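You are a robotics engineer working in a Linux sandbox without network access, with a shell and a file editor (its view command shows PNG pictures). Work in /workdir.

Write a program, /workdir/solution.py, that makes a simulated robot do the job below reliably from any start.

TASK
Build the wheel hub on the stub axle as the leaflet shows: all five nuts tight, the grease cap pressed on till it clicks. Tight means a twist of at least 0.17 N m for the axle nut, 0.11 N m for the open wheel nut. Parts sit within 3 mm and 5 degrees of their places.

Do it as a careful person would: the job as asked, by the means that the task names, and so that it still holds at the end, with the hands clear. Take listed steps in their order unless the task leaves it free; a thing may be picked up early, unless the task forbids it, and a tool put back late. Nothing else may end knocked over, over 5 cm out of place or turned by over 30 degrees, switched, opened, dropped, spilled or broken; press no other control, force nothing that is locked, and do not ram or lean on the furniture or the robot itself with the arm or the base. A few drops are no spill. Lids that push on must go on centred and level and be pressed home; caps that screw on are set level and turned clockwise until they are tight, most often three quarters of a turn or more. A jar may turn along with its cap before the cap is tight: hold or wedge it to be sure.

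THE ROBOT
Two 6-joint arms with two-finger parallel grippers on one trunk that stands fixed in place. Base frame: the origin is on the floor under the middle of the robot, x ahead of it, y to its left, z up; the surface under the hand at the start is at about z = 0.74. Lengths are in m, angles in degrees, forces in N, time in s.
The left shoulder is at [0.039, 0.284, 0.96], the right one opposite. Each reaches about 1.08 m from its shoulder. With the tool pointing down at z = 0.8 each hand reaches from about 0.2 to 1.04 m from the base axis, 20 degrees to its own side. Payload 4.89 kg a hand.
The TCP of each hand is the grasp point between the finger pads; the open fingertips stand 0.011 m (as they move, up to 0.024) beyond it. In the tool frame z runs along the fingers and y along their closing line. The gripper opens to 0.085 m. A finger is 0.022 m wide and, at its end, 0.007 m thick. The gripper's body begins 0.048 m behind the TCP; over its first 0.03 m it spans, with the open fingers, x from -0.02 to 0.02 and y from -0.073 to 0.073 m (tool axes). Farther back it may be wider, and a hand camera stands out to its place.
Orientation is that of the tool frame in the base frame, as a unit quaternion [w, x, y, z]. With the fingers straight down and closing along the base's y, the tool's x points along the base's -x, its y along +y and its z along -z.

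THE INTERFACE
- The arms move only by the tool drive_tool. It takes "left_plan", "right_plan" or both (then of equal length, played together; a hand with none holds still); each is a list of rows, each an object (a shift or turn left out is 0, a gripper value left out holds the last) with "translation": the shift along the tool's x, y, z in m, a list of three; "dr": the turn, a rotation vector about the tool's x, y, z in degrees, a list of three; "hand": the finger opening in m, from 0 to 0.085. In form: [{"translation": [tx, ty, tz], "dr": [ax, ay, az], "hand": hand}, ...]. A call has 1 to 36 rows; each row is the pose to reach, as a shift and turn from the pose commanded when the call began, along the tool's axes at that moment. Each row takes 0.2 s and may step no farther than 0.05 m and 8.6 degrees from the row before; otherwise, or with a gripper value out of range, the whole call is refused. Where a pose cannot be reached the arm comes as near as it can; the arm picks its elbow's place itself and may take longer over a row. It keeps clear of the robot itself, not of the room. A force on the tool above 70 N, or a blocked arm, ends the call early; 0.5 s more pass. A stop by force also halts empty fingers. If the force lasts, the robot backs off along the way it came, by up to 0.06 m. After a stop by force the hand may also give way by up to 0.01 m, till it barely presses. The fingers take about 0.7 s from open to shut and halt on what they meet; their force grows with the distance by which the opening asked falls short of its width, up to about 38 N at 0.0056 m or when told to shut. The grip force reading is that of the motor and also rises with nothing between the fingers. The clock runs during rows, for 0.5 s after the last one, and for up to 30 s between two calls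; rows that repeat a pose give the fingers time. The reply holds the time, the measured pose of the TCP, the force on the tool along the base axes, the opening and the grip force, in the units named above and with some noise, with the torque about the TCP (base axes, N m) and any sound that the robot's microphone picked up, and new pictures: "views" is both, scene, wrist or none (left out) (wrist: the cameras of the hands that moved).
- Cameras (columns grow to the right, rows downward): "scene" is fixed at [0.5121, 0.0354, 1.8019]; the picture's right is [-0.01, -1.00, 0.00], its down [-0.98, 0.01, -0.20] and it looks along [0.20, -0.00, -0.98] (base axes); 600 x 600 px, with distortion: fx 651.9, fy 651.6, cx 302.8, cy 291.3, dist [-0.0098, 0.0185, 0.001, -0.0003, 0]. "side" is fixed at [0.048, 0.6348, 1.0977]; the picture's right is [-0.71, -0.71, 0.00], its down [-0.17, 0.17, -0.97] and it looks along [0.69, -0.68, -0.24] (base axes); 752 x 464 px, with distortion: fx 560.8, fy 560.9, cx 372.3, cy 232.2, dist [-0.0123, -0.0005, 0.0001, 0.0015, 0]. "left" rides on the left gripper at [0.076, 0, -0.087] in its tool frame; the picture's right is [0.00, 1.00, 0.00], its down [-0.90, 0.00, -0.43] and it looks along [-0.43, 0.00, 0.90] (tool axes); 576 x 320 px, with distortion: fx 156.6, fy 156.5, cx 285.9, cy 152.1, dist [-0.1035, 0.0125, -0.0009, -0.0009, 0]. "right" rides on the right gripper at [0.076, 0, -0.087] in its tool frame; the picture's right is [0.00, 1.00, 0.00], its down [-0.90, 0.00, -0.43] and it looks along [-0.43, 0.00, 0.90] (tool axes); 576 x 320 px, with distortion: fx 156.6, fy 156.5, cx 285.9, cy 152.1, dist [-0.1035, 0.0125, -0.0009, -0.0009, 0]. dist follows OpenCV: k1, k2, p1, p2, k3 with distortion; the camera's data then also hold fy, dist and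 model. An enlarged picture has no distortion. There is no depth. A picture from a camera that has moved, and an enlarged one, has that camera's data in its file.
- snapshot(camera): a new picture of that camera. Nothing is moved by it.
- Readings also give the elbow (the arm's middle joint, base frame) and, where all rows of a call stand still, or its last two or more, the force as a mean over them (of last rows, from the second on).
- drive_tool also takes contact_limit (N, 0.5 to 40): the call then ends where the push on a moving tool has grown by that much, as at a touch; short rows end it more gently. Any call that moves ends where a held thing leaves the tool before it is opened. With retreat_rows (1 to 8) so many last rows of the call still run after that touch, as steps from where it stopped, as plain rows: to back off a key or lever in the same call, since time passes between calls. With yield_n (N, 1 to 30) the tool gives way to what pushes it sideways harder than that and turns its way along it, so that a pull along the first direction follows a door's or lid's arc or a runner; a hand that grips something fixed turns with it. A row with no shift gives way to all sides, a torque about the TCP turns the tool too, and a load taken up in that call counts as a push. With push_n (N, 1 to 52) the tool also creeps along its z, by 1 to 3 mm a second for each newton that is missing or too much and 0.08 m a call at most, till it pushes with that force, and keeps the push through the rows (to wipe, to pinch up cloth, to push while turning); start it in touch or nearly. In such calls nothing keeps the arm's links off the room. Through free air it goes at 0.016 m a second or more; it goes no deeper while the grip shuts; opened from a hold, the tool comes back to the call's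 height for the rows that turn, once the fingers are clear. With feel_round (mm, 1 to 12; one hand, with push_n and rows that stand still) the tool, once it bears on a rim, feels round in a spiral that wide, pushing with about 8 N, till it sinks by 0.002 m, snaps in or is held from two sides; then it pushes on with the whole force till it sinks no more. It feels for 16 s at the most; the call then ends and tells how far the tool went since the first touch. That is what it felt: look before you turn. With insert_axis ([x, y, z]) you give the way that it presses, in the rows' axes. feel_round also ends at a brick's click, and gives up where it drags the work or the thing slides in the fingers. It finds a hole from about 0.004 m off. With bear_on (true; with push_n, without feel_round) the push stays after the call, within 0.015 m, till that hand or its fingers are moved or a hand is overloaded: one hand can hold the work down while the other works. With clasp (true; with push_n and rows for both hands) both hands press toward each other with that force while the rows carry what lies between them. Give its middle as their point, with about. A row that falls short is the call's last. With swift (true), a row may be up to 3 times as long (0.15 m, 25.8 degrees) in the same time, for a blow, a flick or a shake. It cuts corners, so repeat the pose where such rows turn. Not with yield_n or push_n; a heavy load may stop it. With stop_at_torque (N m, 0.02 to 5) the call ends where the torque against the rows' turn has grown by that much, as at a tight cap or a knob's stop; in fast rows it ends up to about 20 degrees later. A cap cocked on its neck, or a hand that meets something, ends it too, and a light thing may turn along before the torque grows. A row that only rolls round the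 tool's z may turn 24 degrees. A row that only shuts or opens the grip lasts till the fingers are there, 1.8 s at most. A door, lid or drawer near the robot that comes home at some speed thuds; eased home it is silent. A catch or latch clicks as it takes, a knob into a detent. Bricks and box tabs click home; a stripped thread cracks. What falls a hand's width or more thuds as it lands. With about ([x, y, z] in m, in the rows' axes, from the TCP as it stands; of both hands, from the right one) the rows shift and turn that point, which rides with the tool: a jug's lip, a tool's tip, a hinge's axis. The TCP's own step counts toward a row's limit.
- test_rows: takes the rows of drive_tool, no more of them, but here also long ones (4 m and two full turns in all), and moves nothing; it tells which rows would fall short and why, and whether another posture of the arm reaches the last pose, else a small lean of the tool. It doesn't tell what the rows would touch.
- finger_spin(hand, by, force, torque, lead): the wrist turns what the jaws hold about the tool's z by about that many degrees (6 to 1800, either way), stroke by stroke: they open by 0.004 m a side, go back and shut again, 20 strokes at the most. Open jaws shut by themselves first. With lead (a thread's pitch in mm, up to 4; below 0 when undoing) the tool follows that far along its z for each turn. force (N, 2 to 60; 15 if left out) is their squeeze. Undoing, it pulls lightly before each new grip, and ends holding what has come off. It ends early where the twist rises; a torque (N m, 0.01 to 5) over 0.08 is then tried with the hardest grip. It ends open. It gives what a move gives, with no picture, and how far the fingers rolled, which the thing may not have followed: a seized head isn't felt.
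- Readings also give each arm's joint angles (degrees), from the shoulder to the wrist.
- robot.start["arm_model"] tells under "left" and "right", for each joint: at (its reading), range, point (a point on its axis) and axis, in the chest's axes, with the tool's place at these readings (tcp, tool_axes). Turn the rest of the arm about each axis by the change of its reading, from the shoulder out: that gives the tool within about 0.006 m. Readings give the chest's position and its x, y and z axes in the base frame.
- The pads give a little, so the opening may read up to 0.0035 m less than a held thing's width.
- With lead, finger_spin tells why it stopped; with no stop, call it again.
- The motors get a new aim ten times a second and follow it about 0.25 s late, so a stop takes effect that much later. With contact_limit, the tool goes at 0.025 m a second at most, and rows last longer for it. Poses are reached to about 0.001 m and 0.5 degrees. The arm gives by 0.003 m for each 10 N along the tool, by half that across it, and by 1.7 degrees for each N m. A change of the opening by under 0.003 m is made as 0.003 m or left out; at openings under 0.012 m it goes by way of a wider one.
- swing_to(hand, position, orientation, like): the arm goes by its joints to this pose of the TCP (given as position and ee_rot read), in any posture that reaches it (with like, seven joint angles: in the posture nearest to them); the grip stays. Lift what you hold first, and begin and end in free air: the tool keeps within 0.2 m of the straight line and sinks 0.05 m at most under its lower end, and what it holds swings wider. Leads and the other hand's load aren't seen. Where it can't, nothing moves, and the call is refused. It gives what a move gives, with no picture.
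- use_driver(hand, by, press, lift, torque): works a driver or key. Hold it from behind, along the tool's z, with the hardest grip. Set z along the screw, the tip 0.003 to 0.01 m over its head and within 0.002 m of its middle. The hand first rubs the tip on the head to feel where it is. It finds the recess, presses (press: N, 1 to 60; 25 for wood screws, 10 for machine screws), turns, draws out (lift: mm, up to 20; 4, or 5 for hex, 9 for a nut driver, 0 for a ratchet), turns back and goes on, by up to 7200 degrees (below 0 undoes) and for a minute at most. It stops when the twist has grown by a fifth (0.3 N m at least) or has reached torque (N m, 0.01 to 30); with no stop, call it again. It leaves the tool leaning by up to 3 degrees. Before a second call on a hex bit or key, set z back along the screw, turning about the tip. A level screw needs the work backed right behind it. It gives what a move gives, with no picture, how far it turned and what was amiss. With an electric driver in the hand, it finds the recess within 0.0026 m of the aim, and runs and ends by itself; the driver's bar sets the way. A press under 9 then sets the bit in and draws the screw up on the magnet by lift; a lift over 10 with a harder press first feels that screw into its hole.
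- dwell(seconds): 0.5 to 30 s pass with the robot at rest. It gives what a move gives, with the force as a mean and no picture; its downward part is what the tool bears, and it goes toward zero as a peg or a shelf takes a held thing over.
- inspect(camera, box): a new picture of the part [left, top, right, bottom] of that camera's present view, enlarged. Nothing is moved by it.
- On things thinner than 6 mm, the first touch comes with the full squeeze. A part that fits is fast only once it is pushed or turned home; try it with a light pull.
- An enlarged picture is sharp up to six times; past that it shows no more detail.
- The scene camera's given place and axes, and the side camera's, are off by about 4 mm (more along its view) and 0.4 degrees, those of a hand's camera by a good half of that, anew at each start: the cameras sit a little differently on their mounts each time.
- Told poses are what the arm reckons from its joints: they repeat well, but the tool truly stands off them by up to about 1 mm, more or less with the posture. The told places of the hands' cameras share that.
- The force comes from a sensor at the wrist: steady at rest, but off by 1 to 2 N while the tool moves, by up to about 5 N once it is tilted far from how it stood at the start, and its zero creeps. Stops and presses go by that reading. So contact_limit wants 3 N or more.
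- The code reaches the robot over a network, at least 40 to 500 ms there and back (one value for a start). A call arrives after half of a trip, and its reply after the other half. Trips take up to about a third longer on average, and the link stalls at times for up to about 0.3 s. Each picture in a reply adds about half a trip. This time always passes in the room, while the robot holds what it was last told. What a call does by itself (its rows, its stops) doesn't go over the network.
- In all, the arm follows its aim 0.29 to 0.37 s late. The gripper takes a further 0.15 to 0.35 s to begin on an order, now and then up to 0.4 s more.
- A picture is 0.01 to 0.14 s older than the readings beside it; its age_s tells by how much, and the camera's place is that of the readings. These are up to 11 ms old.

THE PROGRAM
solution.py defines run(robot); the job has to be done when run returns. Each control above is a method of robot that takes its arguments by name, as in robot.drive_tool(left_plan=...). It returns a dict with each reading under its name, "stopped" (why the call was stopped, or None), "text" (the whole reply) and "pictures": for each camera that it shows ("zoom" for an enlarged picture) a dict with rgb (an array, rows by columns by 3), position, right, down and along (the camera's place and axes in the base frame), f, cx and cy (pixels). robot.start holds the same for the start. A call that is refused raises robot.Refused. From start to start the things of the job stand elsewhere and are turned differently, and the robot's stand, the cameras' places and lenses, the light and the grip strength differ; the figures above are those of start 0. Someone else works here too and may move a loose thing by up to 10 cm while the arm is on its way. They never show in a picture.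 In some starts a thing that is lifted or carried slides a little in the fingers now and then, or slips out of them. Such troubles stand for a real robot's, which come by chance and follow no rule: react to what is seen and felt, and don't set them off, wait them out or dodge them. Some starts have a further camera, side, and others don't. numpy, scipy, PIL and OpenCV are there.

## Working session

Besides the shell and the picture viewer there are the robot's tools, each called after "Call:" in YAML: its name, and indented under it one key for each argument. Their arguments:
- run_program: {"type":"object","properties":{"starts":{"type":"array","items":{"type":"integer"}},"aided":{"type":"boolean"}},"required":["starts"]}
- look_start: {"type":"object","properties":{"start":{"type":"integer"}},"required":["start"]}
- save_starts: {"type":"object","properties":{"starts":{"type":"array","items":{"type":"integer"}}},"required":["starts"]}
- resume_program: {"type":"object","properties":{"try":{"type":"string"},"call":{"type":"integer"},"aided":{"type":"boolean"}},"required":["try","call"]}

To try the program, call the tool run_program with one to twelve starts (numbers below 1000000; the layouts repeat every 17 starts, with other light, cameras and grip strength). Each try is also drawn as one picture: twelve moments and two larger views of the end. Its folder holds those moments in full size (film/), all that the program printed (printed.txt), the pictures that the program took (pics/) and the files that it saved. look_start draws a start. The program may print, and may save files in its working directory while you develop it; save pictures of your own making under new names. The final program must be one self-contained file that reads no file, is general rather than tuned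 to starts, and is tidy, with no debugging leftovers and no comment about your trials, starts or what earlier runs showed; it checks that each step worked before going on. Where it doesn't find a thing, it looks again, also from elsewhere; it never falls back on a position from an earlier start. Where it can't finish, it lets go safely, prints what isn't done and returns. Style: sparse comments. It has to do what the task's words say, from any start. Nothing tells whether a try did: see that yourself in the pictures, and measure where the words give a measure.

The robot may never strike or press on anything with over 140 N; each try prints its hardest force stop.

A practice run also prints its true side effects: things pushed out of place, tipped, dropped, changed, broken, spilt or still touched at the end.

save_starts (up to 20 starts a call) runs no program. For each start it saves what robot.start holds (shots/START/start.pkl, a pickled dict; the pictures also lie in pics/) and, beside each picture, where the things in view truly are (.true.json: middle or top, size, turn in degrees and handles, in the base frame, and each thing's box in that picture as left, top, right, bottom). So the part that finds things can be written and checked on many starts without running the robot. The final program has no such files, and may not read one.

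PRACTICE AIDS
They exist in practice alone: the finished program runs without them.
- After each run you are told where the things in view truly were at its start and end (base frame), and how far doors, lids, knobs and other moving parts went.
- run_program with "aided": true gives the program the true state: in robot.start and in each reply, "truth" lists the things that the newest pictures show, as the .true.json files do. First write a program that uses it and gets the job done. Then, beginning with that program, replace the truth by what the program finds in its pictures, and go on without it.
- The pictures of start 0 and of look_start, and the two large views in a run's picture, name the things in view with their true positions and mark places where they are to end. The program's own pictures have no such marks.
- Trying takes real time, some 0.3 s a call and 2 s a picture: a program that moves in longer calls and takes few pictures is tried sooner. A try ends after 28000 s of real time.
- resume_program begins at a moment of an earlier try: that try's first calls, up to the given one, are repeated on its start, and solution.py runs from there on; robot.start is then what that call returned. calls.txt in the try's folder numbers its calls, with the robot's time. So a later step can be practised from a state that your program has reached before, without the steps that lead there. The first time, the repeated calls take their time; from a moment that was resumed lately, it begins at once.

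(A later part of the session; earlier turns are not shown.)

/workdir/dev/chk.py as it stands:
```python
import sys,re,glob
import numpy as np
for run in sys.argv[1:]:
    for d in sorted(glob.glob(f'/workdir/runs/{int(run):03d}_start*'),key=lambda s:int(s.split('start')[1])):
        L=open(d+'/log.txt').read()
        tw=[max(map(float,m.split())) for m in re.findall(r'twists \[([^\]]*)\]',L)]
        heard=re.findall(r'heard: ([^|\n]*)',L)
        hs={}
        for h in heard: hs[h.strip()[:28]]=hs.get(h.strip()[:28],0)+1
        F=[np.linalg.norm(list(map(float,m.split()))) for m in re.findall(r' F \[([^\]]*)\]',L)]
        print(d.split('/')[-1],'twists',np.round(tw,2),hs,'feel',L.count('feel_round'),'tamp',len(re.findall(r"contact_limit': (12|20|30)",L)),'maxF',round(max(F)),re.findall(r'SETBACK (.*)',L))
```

Call:
run_program:
  starts: [123,124,125,126,127,128,129,130,131,132,133,134]

```text
start 123: the program ran to its end; ended at 1571 s after 489 calls; force stops 0; side effects: none; picture: runs/031_start123/film.png
truly, at the start (base frame, m): sealed bearing middle [0.784, 0.072, 0.747], turned 154.0 degrees; sealed bearing middle [0.781, -0.136, 0.747], turned 26.0 degrees; spacer tube middle [0.696, -0.314, 0.751], turned 90.0 degrees; wheel hub middle [0.641, 0.377, 0.766], turned -52.0 degrees; thrust washer middle [0.565, -0.291, 0.759], turned -68.0 degrees; axle nut middle [0.76, -0.295, 0.747], turned -22.0 degrees; grease cap middle [0.562, -0.035, 0.756], turned 156.0 degrees; open wheel nut middle [0.849, -0.203, 0.749], turned 78.0 degrees; open wheel nut middle [0.694, -0.053, 0.749], turned -48.0 degrees; open wheel nut middle [0.771, -0.008, 0.749], turned -51.0 degrees; open wheel nut middle [0.949, -0.223, 0.749], turned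 -37.0 degrees; washer peg middle [0.565, -0.291, 0.751], turned -68.0 degrees; leaflet middle [0.948, 0.188, 0.873], turned -92.0 degrees
truly, at the end (base frame, m): sealed bearing middle [0.67, 0.1, 0.787], turned 174.0 degrees; sealed bearing middle [0.67, 0.1, 0.823], turned 43.0 degrees; spacer tube middle [0.67, 0.1, 0.805], turned 113.0 degrees; wheel hub middle [0.67, 0.1, 0.806], turned -90.0 degrees; thrust washer middle [0.671, 0.099, 0.832], turned -23.0 degrees; axle nut middle [0.67, 0.1, 0.84], turned -83.0 degrees; grease cap middle [0.67, 0.1, 0.84], turned 172.0 degrees; open wheel nut middle [0.621, 0.149, 0.813], turned 165.0 degrees; open wheel nut middle [0.621, 0.05, 0.813], turned 78.0 degrees; open wheel nut middle [0.72, 0.149, 0.813], turned 16.0 degrees; open wheel nut middle [0.72, 0.05, 0.813], turned -76.0 degrees; washer peg middle [0.565, -0.291, 0.751], turned -68.0 degrees
setback: the wheel nut slipped out of the fingers
setback: the wheel nut is not where it was seen

start 124: the program ran to its end; ended at 1584 s after 405 calls; force stops 0; side effects: none; picture: runs/031_start124/film.png
truly, at the start (base frame, m): sealed bearing middle [0.816, 0.014, 0.747], turned 54.0 degrees; sealed bearing middle [0.586, 0.214, 0.747], turned -115.0 degrees; spacer tube middle [0.576, 0.037, 0.751], turned -177.0 degrees; wheel hub middle [0.8, 0.366, 0.766], turned 125.0 degrees; thrust washer middle [0.591, -0.136, 0.759], turned -62.0 degrees; axle nut middle [0.924, 0.01, 0.747], turned -130.0 degrees; grease cap middle [0.894, -0.193, 0.756], turned -36.0 degrees; open wheel nut middle [0.723, -0.001, 0.749], turned 23.0 degrees; open wheel nut middle [0.596, -0.06, 0.749], turned 6.0 degrees; open wheel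 nut middle [0.928, -0.085, 0.749], turned 162.0 degrees; open wheel nut middle [0.771, -0.299, 0.749], turned -147.0 degrees; washer peg middle [0.591, -0.136, 0.751], turned -62.0 degrees
truly, at the end (base frame, m): sealed bearing middle [0.72, 0.15, 0.823], turned 62.0 degrees; sealed bearing middle [0.72, 0.15, 0.787], turned -117.0 degrees; spacer tube middle [0.72, 0.15, 0.805], turned -171.0 degrees; wheel hub middle [0.72, 0.15, 0.806], turned 90.0 degrees; thrust washer middle [0.72, 0.15, 0.832], turned -18.0 degrees; axle nut middle [0.72, 0.15, 0.84], turned -131.0 degrees; grease cap middle [0.72, 0.15, 0.84], turned -17.0 degrees; open wheel nut middle [0.77, 0.2, 0.813], turned 136.0 degrees; open wheel nut middle [0.671, 0.101, 0.813], turned 76.0 degrees; open wheel nut middle [0.671, 0.2, 0.813], turned 166.0 degrees; open wheel nut middle [0.77, 0.101, 0.813], turned 166.0 degrees

start 125: the program ran to its end; ended at 1741 s after 547 calls; force stops 0; side effects: none; picture: runs/031_start125/film.png
truly, at the start (base frame, m): sealed bearing middle [0.668, 0.014, 0.747], turned 1.0 degrees; sealed bearing middle [0.785, -0.069, 0.747], turned -174.0 degrees; spacer tube middle [0.935, 0.234, 0.751], turned -112.0 degrees; wheel hub middle [0.728, 0.318, 0.766], turned -158.0 degrees; thrust washer middle [0.676, -0.171, 0.759], turned -70.0 degrees; axle nut middle [0.847, -0.026, 0.747], turned -108.0 degrees; grease cap middle [0.919, -0.1, 0.756], turned 97.0 degrees; open wheel nut middle [0.985, 0.041, 0.749], turned 129.0 degrees; open wheel nut middle [0.88, 0.039, 0.749], turned -22.0 degrees; open wheel nut middle [0.92, 0.011, 0.749], turned 15.0 degrees; open wheel nut middle [0.701, 0.153, 0.749], turned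 -168.0 degrees; washer peg middle [0.676, -0.171, 0.751], turned -70.0 degrees
truly, at the end (base frame, m): sealed bearing middle [0.82, 0.15, 0.787], turned 9.0 degrees; sealed bearing middle [0.82, 0.15, 0.823], turned -176.0 degrees; spacer tube middle [0.82, 0.15, 0.805], turned -116.0 degrees; wheel hub middle [0.82, 0.15, 0.806], turned -180.0 degrees; thrust washer middle [0.82, 0.15, 0.832], turned -5.0 degrees; axle nut middle [0.82, 0.15, 0.84], turned -68.0 degrees; grease cap middle [0.82, 0.15, 0.84], turned 118.0 degrees; open wheel nut middle [0.87, 0.1, 0.813], turned 166.0 degrees; open wheel nut middle [0.87, 0.199, 0.813], turned 135.0 degrees; open wheel nut middle [0.771, 0.199, 0.813], turned -14.0 degrees; open wheel nut middle [0.771, 0.1, 0.813], turned -104.0 degrees
setback: the wheel nut slipped out of the fingers
setback: the bearing slipped out of the fingers

start 126: the program ran to its end; ended at 1615 s after 464 calls; force stops 0; side effects: none; picture: runs/031_start126/film.png
truly, at the start (base frame, m): sealed bearing middle [0.815, 0.211, 0.747], turned 76.0 degrees; sealed bearing middle [0.748, -0.088, 0.747], turned 128.0 degrees; spacer tube middle [0.712, -0.222, 0.751], turned 111.0 degrees; wheel hub middle [0.65, 0.344, 0.766], turned 88.0 degrees; thrust washer middle [0.613, -0.275, 0.759], turned -101.0 degrees; axle nut middle [0.854, 0.052, 0.747], turned -109.0 degrees; grease cap middle [0.926, -0.259, 0.756], turned 87.0 degrees; open wheel nut middle [0.746, 0.196, 0.749], turned 72.0 degrees; open wheel nut middle [0.548, -0.065, 0.749], turned 148.0 degrees; open wheel nut middle [0.587, -0.018, 0.749], turned 59.0 degrees; open wheel nut middle [0.621, -0.171, 0.749], turned 29.0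 degrees; washer peg middle [0.613, -0.275, 0.751], turned -101.0 degrees
truly, at the end (base frame, m): sealed bearing middle [0.72, 0.1, 0.787], turned 68.0 degrees; sealed bearing middle [0.72, 0.1, 0.823], turned -2.0 degrees; spacer tube middle [0.72, 0.1, 0.805], turned 118.0 degrees; wheel hub middle [0.72, 0.1, 0.806], turned 90.0 degrees; thrust washer middle [0.72, 0.1, 0.832], turned -122.0 degrees; axle nut middle [0.72, 0.1, 0.84], turned -144.0 degrees; grease cap middle [0.72, 0.1, 0.84], turned 102.0 degrees; open wheel nut middle [0.671, 0.05, 0.813], turned -163.0 degrees; open wheel nut middle [0.77, 0.05, 0.813], turned 105.0 degrees; open wheel nut middle [0.77, 0.149, 0.813], turned 136.0 degrees; open wheel nut middle [0.671, 0.149, 0.813], turned 46.0 degrees
setback: the fingers did not close squarely on the bearing
setback: the wheel nut slipped out of the fingers

start 127: the program ran to its end; ended at 1685 s after 492 calls; force stops 0; side effects: none; picture: runs/031_start127/film.png
truly, at the start (base frame, m): sealed bearing middle [0.653, -0.013, 0.747], turned 37.0 degrees; sealed bearing middle [0.923, 0.186, 0.747], turned 43.0 degrees; spacer tube middle [0.864, 0.075, 0.751], turned 177.0 degrees; wheel hub middle [0.726, 0.403, 0.766], turned -78.0 degrees; thrust washer middle [0.673, -0.112, 0.759], turned -99.0 degrees; axle nut middle [0.761, 0.058, 0.747], turned 5.0 degrees; grease cap middle [0.945, -0.17, 0.756], turned 33.0 degrees; open wheel nut middle [1.008, 0.214, 0.749], turned 87.0 degrees; open wheel nut middle [0.775, 0.139, 0.749], turned -130.0 degrees; open wheel nut middle [0.927, 0.313, 0.749], turned 153.0 degrees; open wheel nut middle [0.977, 0.105, 0.749], turned 46.0 degrees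; washer peg middle [0.673, -0.112, 0.751], turned -99.0 degrees
truly, at the end (base frame, m): sealed bearing middle [0.82, 0.25, 0.787], turned 51.0 degrees; sealed bearing middle [0.82, 0.25, 0.823], turned 39.0 degrees; spacer tube middle [0.82, 0.25, 0.805], turned -178.0 degrees; wheel hub middle [0.82, 0.25, 0.806], turned -90.0 degrees; thrust washer middle [0.82, 0.25, 0.832], turned -105.0 degrees; axle nut middle [0.82, 0.25, 0.84], turned -16.0 degrees; grease cap middle [0.82, 0.25, 0.84], turned 71.0 degrees; open wheel nut middle [0.87, 0.2, 0.813], turned 106.0 degrees; open wheel nut middle [0.771, 0.2, 0.813], turned -104.0 degrees; open wheel nut middle [0.87, 0.299, 0.813], turned -163.0 degrees; open wheel nut middle [0.771, 0.299, 0.813], turned -14.0 degrees
setback: the fingers did not close squarely on the wheel nut

start 128: the program ran to its end; ended at 1512 s after 408 calls; force stops 0; side effects: none; picture: runs/031_start128/film.png
truly, at the start (base frame, m): sealed bearing middle [0.651, -0.113, 0.747], turned -54.0 degrees; sealed bearing middle [0.729, -0.059, 0.747], turned -85.0 degrees; spacer tube middle [0.828, 0.056, 0.751], turned -89.0 degrees; wheel hub middle [0.685, 0.317, 0.766], turned 175.0 degrees; thrust washer middle [0.748, -0.144, 0.759], turned -94.0 degrees; axle nut middle [0.62, 0.187, 0.747], turned 118.0 degrees; grease cap middle [0.815, -0.063, 0.756], turned 174.0 degrees; open wheel nut middle [0.61, 0.075, 0.749], turned -161.0 degrees; open wheel nut middle [0.613, 0.128, 0.749], turned -143.0 degrees; open wheel nut middle [0.764, -0.278, 0.749], turned 92.0 degrees; open wheel nut middle [0.628, -0.193, 0.749], turned -43.0 degrees; washer peg middle [0.748, -0.144, 0.751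], turned -94.0 degrees
truly, at the end (base frame, m): sealed bearing middle [0.72, 0.1, 0.787], turned -42.0 degrees; sealed bearing middle [0.72, 0.1, 0.823], turned -68.0 degrees; spacer tube middle [0.72, 0.1, 0.805], turned -109.0 degrees; wheel hub middle [0.72, 0.1, 0.806], turned -180.0 degrees; thrust washer middle [0.72, 0.1, 0.832], turned -119.0 degrees; axle nut middle [0.72, 0.1, 0.84], turned 103.0 degrees; grease cap middle [0.72, 0.1, 0.84], turned -161.0 degrees; open wheel nut middle [0.77, 0.149, 0.813], turned -104.0 degrees; open wheel nut middle [0.671, 0.05, 0.813], turned -103.0 degrees; open wheel nut middle [0.77, 0.05, 0.813], turned 46.0 degrees; open wheel nut middle [0.671, 0.149, 0.813], turned -13.0 degrees

start 129: the program ran to its end; ended at 1498 s after 371 calls; force stops 0; side effects: none; picture: runs/031_start129/film.png
truly, at the start (base frame, m): sealed bearing middle [0.899, -0.13, 0.747], turned 52.0 degrees; sealed bearing middle [0.791, 0.081, 0.747], turned -62.0 degrees; spacer tube middle [0.606, 0.304, 0.751], turned -5.0 degrees; wheel hub middle [0.796, 0.452, 0.766], turned -175.0 degrees; thrust washer middle [0.573, -0.133, 0.759], turned -128.0 degrees; axle nut middle [0.662, 0.011, 0.747], turned -158.0 degrees; grease cap middle [0.981, -0.013, 0.756], turned 20.0 degrees; open wheel nut middle [0.566, 0.239, 0.749], turned 55.0 degrees; open wheel nut middle [0.63, 0.117, 0.749], turned -103.0 degrees; open wheel nut middle [0.674, 0.076, 0.749], turned -21.0 degrees; open wheel nut middle [0.671, -0.087, 0.749], turned 63.0 degrees; washer peg middle [0.573, -0.133, 0.751], turned -128.0 degrees
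truly, at the end (base frame, m): sealed bearing middle [0.72, 0.25, 0.823], turned 71.0 degrees; sealed bearing middle [0.72, 0.25, 0.787], turned -58.0 degrees; spacer tube middle [0.72, 0.25, 0.805], turned -13.0 degrees; wheel hub middle [0.721, 0.25, 0.806], turned 180.0 degrees; thrust washer middle [0.721, 0.249, 0.832], turned -101.0 degrees; axle nut middle [0.72, 0.25, 0.84], turned 170.0 degrees; grease cap middle [0.721, 0.25, 0.84], turned 8.0 degrees; open wheel nut middle [0.671, 0.3, 0.813], turned 46.0 degrees; open wheel nut middle [0.77, 0.3, 0.813], turned -44.0 degrees; open wheel nut middle [0.77, 0.201, 0.813], turned -73.0 degrees; open wheel nut middle [0.671, 0.201, 0.813], turned 136.0 degrees

start 130: the program ran to its end; ended at 1574 s after 482 calls; force stops 0; side effects: none; picture: runs/031_start130/film.png
truly, at the start (base frame, m): sealed bearing middle [0.838, -0.256, 0.747], turned 176.0 degrees; sealed bearing middle [0.654, 0.043, 0.747], turned -109.0 degrees; spacer tube middle [1.025, -0.146, 0.751], turned 54.0 degrees; wheel hub middle [0.817, 0.223, 0.766], turned 65.0 degrees; thrust washer middle [0.657, -0.28, 0.759], turned -122.0 degrees; axle nut middle [0.717, -0.126, 0.747], turned 104.0 degrees; grease cap middle [0.676, -0.033, 0.756], turned 88.0 degrees; open wheel nut middle [0.808, -0.051, 0.749], turned -108.0 degrees; open wheel nut middle [0.89, -0.12, 0.749], turned 41.0 degrees; open wheel nut middle [0.901, -0.221, 0.749], turned 12.0 degrees; open wheel nut middle [0.589, -0.211, 0.749], turned -97.0 degrees; washer peg middle [0.657, -0.28, 0.751], turned -122.0 degrees
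truly, at the end (base frame, m): sealed bearing middle [0.77, 0.1, 0.823], turned -175.0 degrees; sealed bearing middle [0.77, 0.1, 0.787], turned -104.0 degrees; spacer tube middle [0.77, 0.1, 0.805], turned 75.0 degrees; wheel hub middle [0.77, 0.1, 0.806], turned 90.0 degrees; thrust washer middle [0.771, 0.099, 0.832], turned -126.0 degrees; axle nut middle [0.77, 0.1, 0.84], turned 100.0 degrees; grease cap middle [0.77, 0.1, 0.84], turned 144.0 degrees; open wheel nut middle [0.721, 0.05, 0.813], turned 18.0 degrees; open wheel nut middle [0.721, 0.149, 0.813], turned -14.0 degrees; open wheel nut middle [0.82, 0.05, 0.813], turned 105.0 degrees; open wheel nut middle [0.82, 0.149, 0.813], turned -43.0 degrees
setback: the wheel nut slipped out of the fingers
setback: the wheel nut slipped out of the fingers

start 131: the program ran to its end; ended at 1638 s after 473 calls; force stops 0; side effects: none; picture: runs/031_start131/film.png
truly, at the start (base frame, m): sealed bearing middle [0.914, 0.24, 0.747], turned 113.0 degrees; sealed bearing middle [0.776, 0.006, 0.747], turned -105.0 degrees; spacer tube middle [0.613, 0.292, 0.751], turned 38.0 degrees; wheel hub middle [0.832, 0.393, 0.766], turned -171.0 degrees; thrust washer middle [0.768, -0.079, 0.759], turned -89.0 degrees; axle nut middle [0.686, -0.057, 0.747], turned -97.0 degrees; grease cap middle [0.797, -0.222, 0.756], turned 100.0 degrees; open wheel nut middle [0.846, 0.083, 0.749], turned -134.0 degrees; open wheel nut middle [0.683, 0.038, 0.749], turned -118.0 degrees; open wheel nut middle [0.624, 0.1, 0.749], turned -149.0 degrees; open wheel nut middle [0.903, -0.119, 0.749], turned -113.0 degrees; washer peg middle [0.768, -0.079, 0.751], turned -89.0 degrees
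truly, at the end (base frame, m): sealed bearing middle [0.77, 0.2, 0.823], turned 81.0 degrees; sealed bearing middle [0.77, 0.2, 0.787], turned -94.0 degrees; spacer tube middle [0.77, 0.2, 0.805], turned 27.0 degrees; wheel hub middle [0.77, 0.2, 0.806], turned 180.0 degrees; thrust washer middle [0.77, 0.2, 0.832], turned -101.0 degrees; axle nut middle [0.77, 0.2, 0.84], turned -140.0 degrees; grease cap middle [0.77, 0.2, 0.84], turned 124.0 degrees; open wheel nut middle [0.721, 0.249, 0.813], turned 46.0 degrees; open wheel nut middle [0.82, 0.249, 0.813], turned -43.0 degrees; open wheel nut middle [0.721, 0.15, 0.813], turned -104.0 degrees; open wheel nut middle [0.82, 0.15, 0.813], turned -133.0 degrees
setback: the bearing is not where it was seen
setback: the bearing slipped out of the fingers

start 132: the program ran to its end; ended at 1531 s after 412 calls; force stops 0; side effects: none; picture: runs/031_start132/film.png
truly, at the start (base frame, m): sealed bearing middle [0.567, -0.028, 0.747], turned 81.0 degrees; sealed bearing middle [0.887, -0.04, 0.747], turned 99.0 degrees; spacer tube middle [0.835, 0.132, 0.751], turned -117.0 degrees; wheel hub middle [0.602, 0.153, 0.766], turned 122.0 degrees; thrust washer middle [0.568, -0.15, 0.759], turned -83.0 degrees; axle nut middle [0.76, 0.014, 0.747], turned -14.0 degrees; grease cap middle [0.72, -0.3, 0.756], turned -134.0 degrees; open wheel nut middle [0.685, -0.162, 0.749], turned -122.0 degrees; open wheel nut middle [0.862, 0.056, 0.749], turned -92.0 degrees; open wheel nut middle [0.639, -0.018, 0.749], turned 102.0 degrees; open wheel nut middle [0.851, -0.138, 0.749], turned 19.0 degrees; washer peg middle [0.568, -0.15, 0.751], turned -83.0 degrees
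truly, at the end (base frame, m): sealed bearing middle [0.72, 0.15, 0.787], turned 97.0 degrees; sealed bearing middle [0.72, 0.15, 0.823], turned 114.0 degrees; spacer tube middle [0.72, 0.15, 0.805], turned -103.0 degrees; wheel hub middle [0.72, 0.15, 0.806], turned 90.0 degrees; thrust washer middle [0.72, 0.15, 0.832], turned -115.0 degrees; axle nut middle [0.72, 0.15, 0.84], turned 105.0 degrees; grease cap middle [0.72, 0.15, 0.84], turned -105.0 degrees; open wheel nut middle [0.769, 0.199, 0.813], turned -44.0 degrees; open wheel nut middle [0.67, 0.199, 0.813], turned -134.0 degrees; open wheel nut middle [0.67, 0.1, 0.813], turned -164.0 degrees; open wheel nut middle [0.769, 0.1, 0.813], turned -14.0 degrees
setback: the axle nut slipped out of the fingers

start 133: the program ran to its end; ended at 1659 s after 510 calls; force stops 0; side effects: none; picture: runs/031_start133/film.png
truly, at the start (base frame, m): sealed bearing middle [0.787, -0.142, 0.747], turned -62.0 degrees; sealed bearing middle [0.897, 0.046, 0.747], turned -113.0 degrees; spacer tube middle [0.899, 0.193, 0.751], turned 132.0 degrees; wheel hub middle [0.849, 0.46, 0.766], turned -57.0 degrees; thrust washer middle [0.655, -0.176, 0.759], turned -82.0 degrees; axle nut middle [0.745, -0.244, 0.747], turned 139.0 degrees; grease cap middle [0.717, 0.029, 0.756], turned 5.0 degrees; open wheel nut middle [0.9, -0.25, 0.749], turned -90.0 degrees; open wheel nut middle [0.678, 0.229, 0.749], turned -151.0 degrees; open wheel nut middle [0.703, -0.105, 0.749], turned -28.0 degrees; open wheel nut middle [0.851, -0.063, 0.749], turned 174.0 degrees; washer peg middle [0.655, -0.176, 0.751], turned -82.0 degrees
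truly, at the end (base frame, m): sealed bearing middle [0.77, 0.15, 0.823], turned -50.0 degrees; sealed bearing middle [0.77, 0.15, 0.787], turned -117.0 degrees; spacer tube middle [0.77, 0.15, 0.805], turned 126.0 degrees; wheel hub middle [0.77, 0.15, 0.806], turned -90.0 degrees; thrust washer middle [0.769, 0.15, 0.832], turned -116.0 degrees; axle nut middle [0.77, 0.15, 0.84], turned 156.0 degrees; grease cap middle [0.77, 0.15, 0.84], turned 15.0 degrees; open wheel nut middle [0.82, 0.101, 0.813], turned -134.0 degrees; open wheel nut middle [0.82, 0.2, 0.813], turned -103.0 degrees; open wheel nut middle [0.721, 0.101, 0.813], turned 76.0 degrees; open wheel nut middle [0.721, 0.2, 0.813], turned 165.0 degrees
setback: the fingers did not close squarely on the wheel nut

start 134: the program ran to its end; ended at 1931 s after 520 calls; force stops 0; side effects: none; picture: runs/031_start134/film.png
truly, at the start (base frame, m): sealed bearing middle [0.737, -0.095, 0.747], turned -13.0 degrees; sealed bearing middle [0.629, -0.081, 0.747], turned 3.0 degrees; spacer tube middle [0.726, -0.337, 0.751], turned 112.0 degrees; wheel hub middle [0.668, 0.229, 0.766], turned 24.0 degrees; thrust washer middle [0.651, -0.259, 0.759], turned -87.0 degrees; axle nut middle [0.535, -0.116, 0.747], turned -17.0 degrees; grease cap middle [0.886, -0.155, 0.756], turned -102.0 degrees; open wheel nut middle [0.768, -0.16, 0.749], turned 39.0 degrees; open wheel nut middle [0.62, -0.33, 0.749], turned -43.0 degrees; open wheel nut middle [0.552, -0.351, 0.749], turned -134.0 degrees; open wheel nut middle [0.796, -0.269, 0.749], turned -81.0 degrees; washer peg middle [0.651, -0.259, 0.751], turned -87.0 degrees
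truly, at the end (base frame, m): sealed bearing middle [0.72, 0.05, 0.787], turned 1.0 degrees; sealed bearing middle [0.72, 0.05, 0.823], turned -23.0 degrees; spacer tube middle [0.72, 0.05, 0.805], turned 125.0 degrees; wheel hub middle [0.72, 0.05, 0.806], turned 0.0 degrees; thrust washer middle [0.72, 0.05, 0.832], turned -26.0 degrees; axle nut middle [0.72, 0.05, 0.84], turned -27.0 degrees; grease cap middle [0.72, 0.05, 0.84], turned -81.0 degrees; open wheel nut middle [0.671, 0.099, 0.813], turned 46.0 degrees; open wheel nut middle [0.671, 0.0, 0.813], turned -43.0 degrees; open wheel nut middle [0.77, 0.1, 0.813], turned -105.0 degrees; open wheel nut middle [0.77, 0.001, 0.813], turned -15.0 degrees
setback: the wheel nut slipped out of the fingers
setback: the wheel nut slipped out of the fingers
```

```bash
cd /workdir; python3 dev/chk.py 31 | cut -c1-110; for s in 126 127 133; do echo == $s; grep -B7 -A8 "did not close squarely" runs/031_start$s/log.txt | grep -E "look|h0|stock|SETB|CONTACT" | cut -c1-260; done
```

```text
031_start123 twists [0.33 0.36 0.27 0.32 0.33] {'snap': 1} feel 1 tamp 0 maxF 25 ['the wheel nut slipped out o
031_start124 twists [0.28 0.34 0.33 0.26 0.31] {'snap': 1} feel 0 tamp 1 maxF 24 []
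031_start125 twists [0.27 0.33 0.35 0.39 0.32] {'snap': 1} feel 0 tamp 1 maxF 24 ['the wheel nut slipped out o
031_start126 twists [0.3  0.34 0.31 0.36 0.31] {'snap': 1} feel 0 tamp 0 maxF 13 ['the fingers did not close s
031_start127 twists [0.29 0.3  0.36 0.32 0.29 0.36] {'snap': 1} feel 0 tamp 0 maxF 23 ['the fingers did not cl
031_start128 twists [0.31 0.34 0.35 0.33 0.33] {'snap': 1} feel 0 tamp 1 maxF 13 []
031_start129 twists [0.31 0.36 0.37 0.34 0.33] {'snap': 1} feel 0 tamp 0 maxF 24 []
031_start130 twists [0.3  0.31 0.43 0.25 0.3 ] {'snap': 1, 'thud': 1} feel 0 tamp 1 maxF 24 ['the wheel nut sl
031_start131 twists [0.25 0.31 0.35 0.39 0.35 0.32] {'snap': 1} feel 0 tamp 0 maxF 24 ['the bearing is not whe
031_start132 twists [0.28 0.36 0.32 0.32 0.27] {'snap': 1} feel 0 tamp 1 maxF 24 ['the axle nut slipped out of
031_start133 twists [0.3  0.29 0.38 0.34 0.3  0.35] {'snap': 1} feel 0 tamp 0 maxF 24 ['the fingers did not cl
031_start134 twists [0.3  0.28 0.3  0.3  0.33] {'snap': 1} feel 0 tamp 1 maxF 24 ['the wheel nut slipped out o
== 126
    look <bearing [750.5 -90.7 740. ] yaw 2.7 lean [0. 0.] m 0.84> -> <bearing [749.3 -89.1 740. ] yaw 0.0 lean [-0.  0.] m 0.99> [0.99]
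[137] 281.4 L drive_ n1 h0  [750.1 -89.2 767.8] yaw -20.1 [-0.  -0.1] F [-0.1  0.1  0.2] T [ 0.01 -0.02  0.02] w 0.0 g 28.6 
    SETBACK the fingers did not close squarely on the bearing
    stock peg(616,-279,740 1.00) washer(614,-279,748 1.00) grease cap(929,-262,740 0.90) axle nut(856,50,740 0.93) wheel nut(624,-174,740 0.93) wheel nut(770,254,740 0.92) bearing(758,-12,740 0.86) wheel nut(550,-68,740 0.90) wheel nut(588,-20,740 0.87)
== 127
    look <wheel nut [774.2 137.2 738.9] yaw -10.4 lean [-0.  0.] m 0.96> -> <wheel nut [775.2 138.8 740.1] yaw -10.4 lean [0. 0.] m 0.95> [0.95]
[87] 177.6 L drive_ n1 h0  [775.2 139.  774. ] yaw 19.6 [-0.4  0.1] F [ 0.7 -0.6  0.4] T [0.1  0.11 0.02] w 0.0 g 27.5 
    SETBACK the fingers did not close squarely on the wheel nut
    stock hub(724,402,739 0.87) peg(671,-114,739 0.98) washer(676,-119,747 1.00) grease cap(945,-173,739 0.89) wheel nut(715,162,739 0.96) wheel nut(976,103,739 0.96) wheel nut(926,312,739 0.94) axle nut(759,56,739 0.92) wheel nut(1007,213,739 0.90) bearing(92
    stock hub(724,402,739 0.87) peg(671,-114,739 0.99) washer(676,-119,747 1.00) wheel nut(715,162,739 0.97) grease cap(945,-173,739 0.89) wheel nut(976,103,739 0.97) axle nut(759,56,739 0.92) wheel nut(926,312,739 0.93) wheel nut(1007,213,739 0.89) bearing(92
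== 133
    look <wheel nut [790.2 -45.4 738.8] yaw -10.1 lean [0. 0.] m 0.97> -> <wheel nut [789.3 -45.9 739.8] yaw -10.1 lean [0. 0.] m 0.96> [0.96]
[389] 1164.4 L drive_ n1 h0  [789.4 -46.1 773.4] yaw -40.2 [-0.  -0.4] F [ 0.9 -0.3  0.7] T [0.06 0.12 0.01] w 0.0 g 27.5 
    SETBACK the fingers did not close squarely on the wheel nut
    stock peg(654,-176,739 0.97) wheel nut(900,-250,739 0.95) wheel nut(827,41,739 0.93)
```

```bash
cd /workdir && ls && wc -l src/*.py solution.py
```

```text
dev
pics
runs
shots
solution.py
src
src_old1
src_old2
src_old3
src_old4
src_old5
src_old6
src_old7
src_old8
start0
   305 src/a_shapes.py
   229 src/b_vision.py
   206 src/c_hand.py
   245 src/d_bench.py
    41 src/dbg.py
   280 src/e_job.py
   290 src/f_build.py
  1596 solution.py
  3192 total
```

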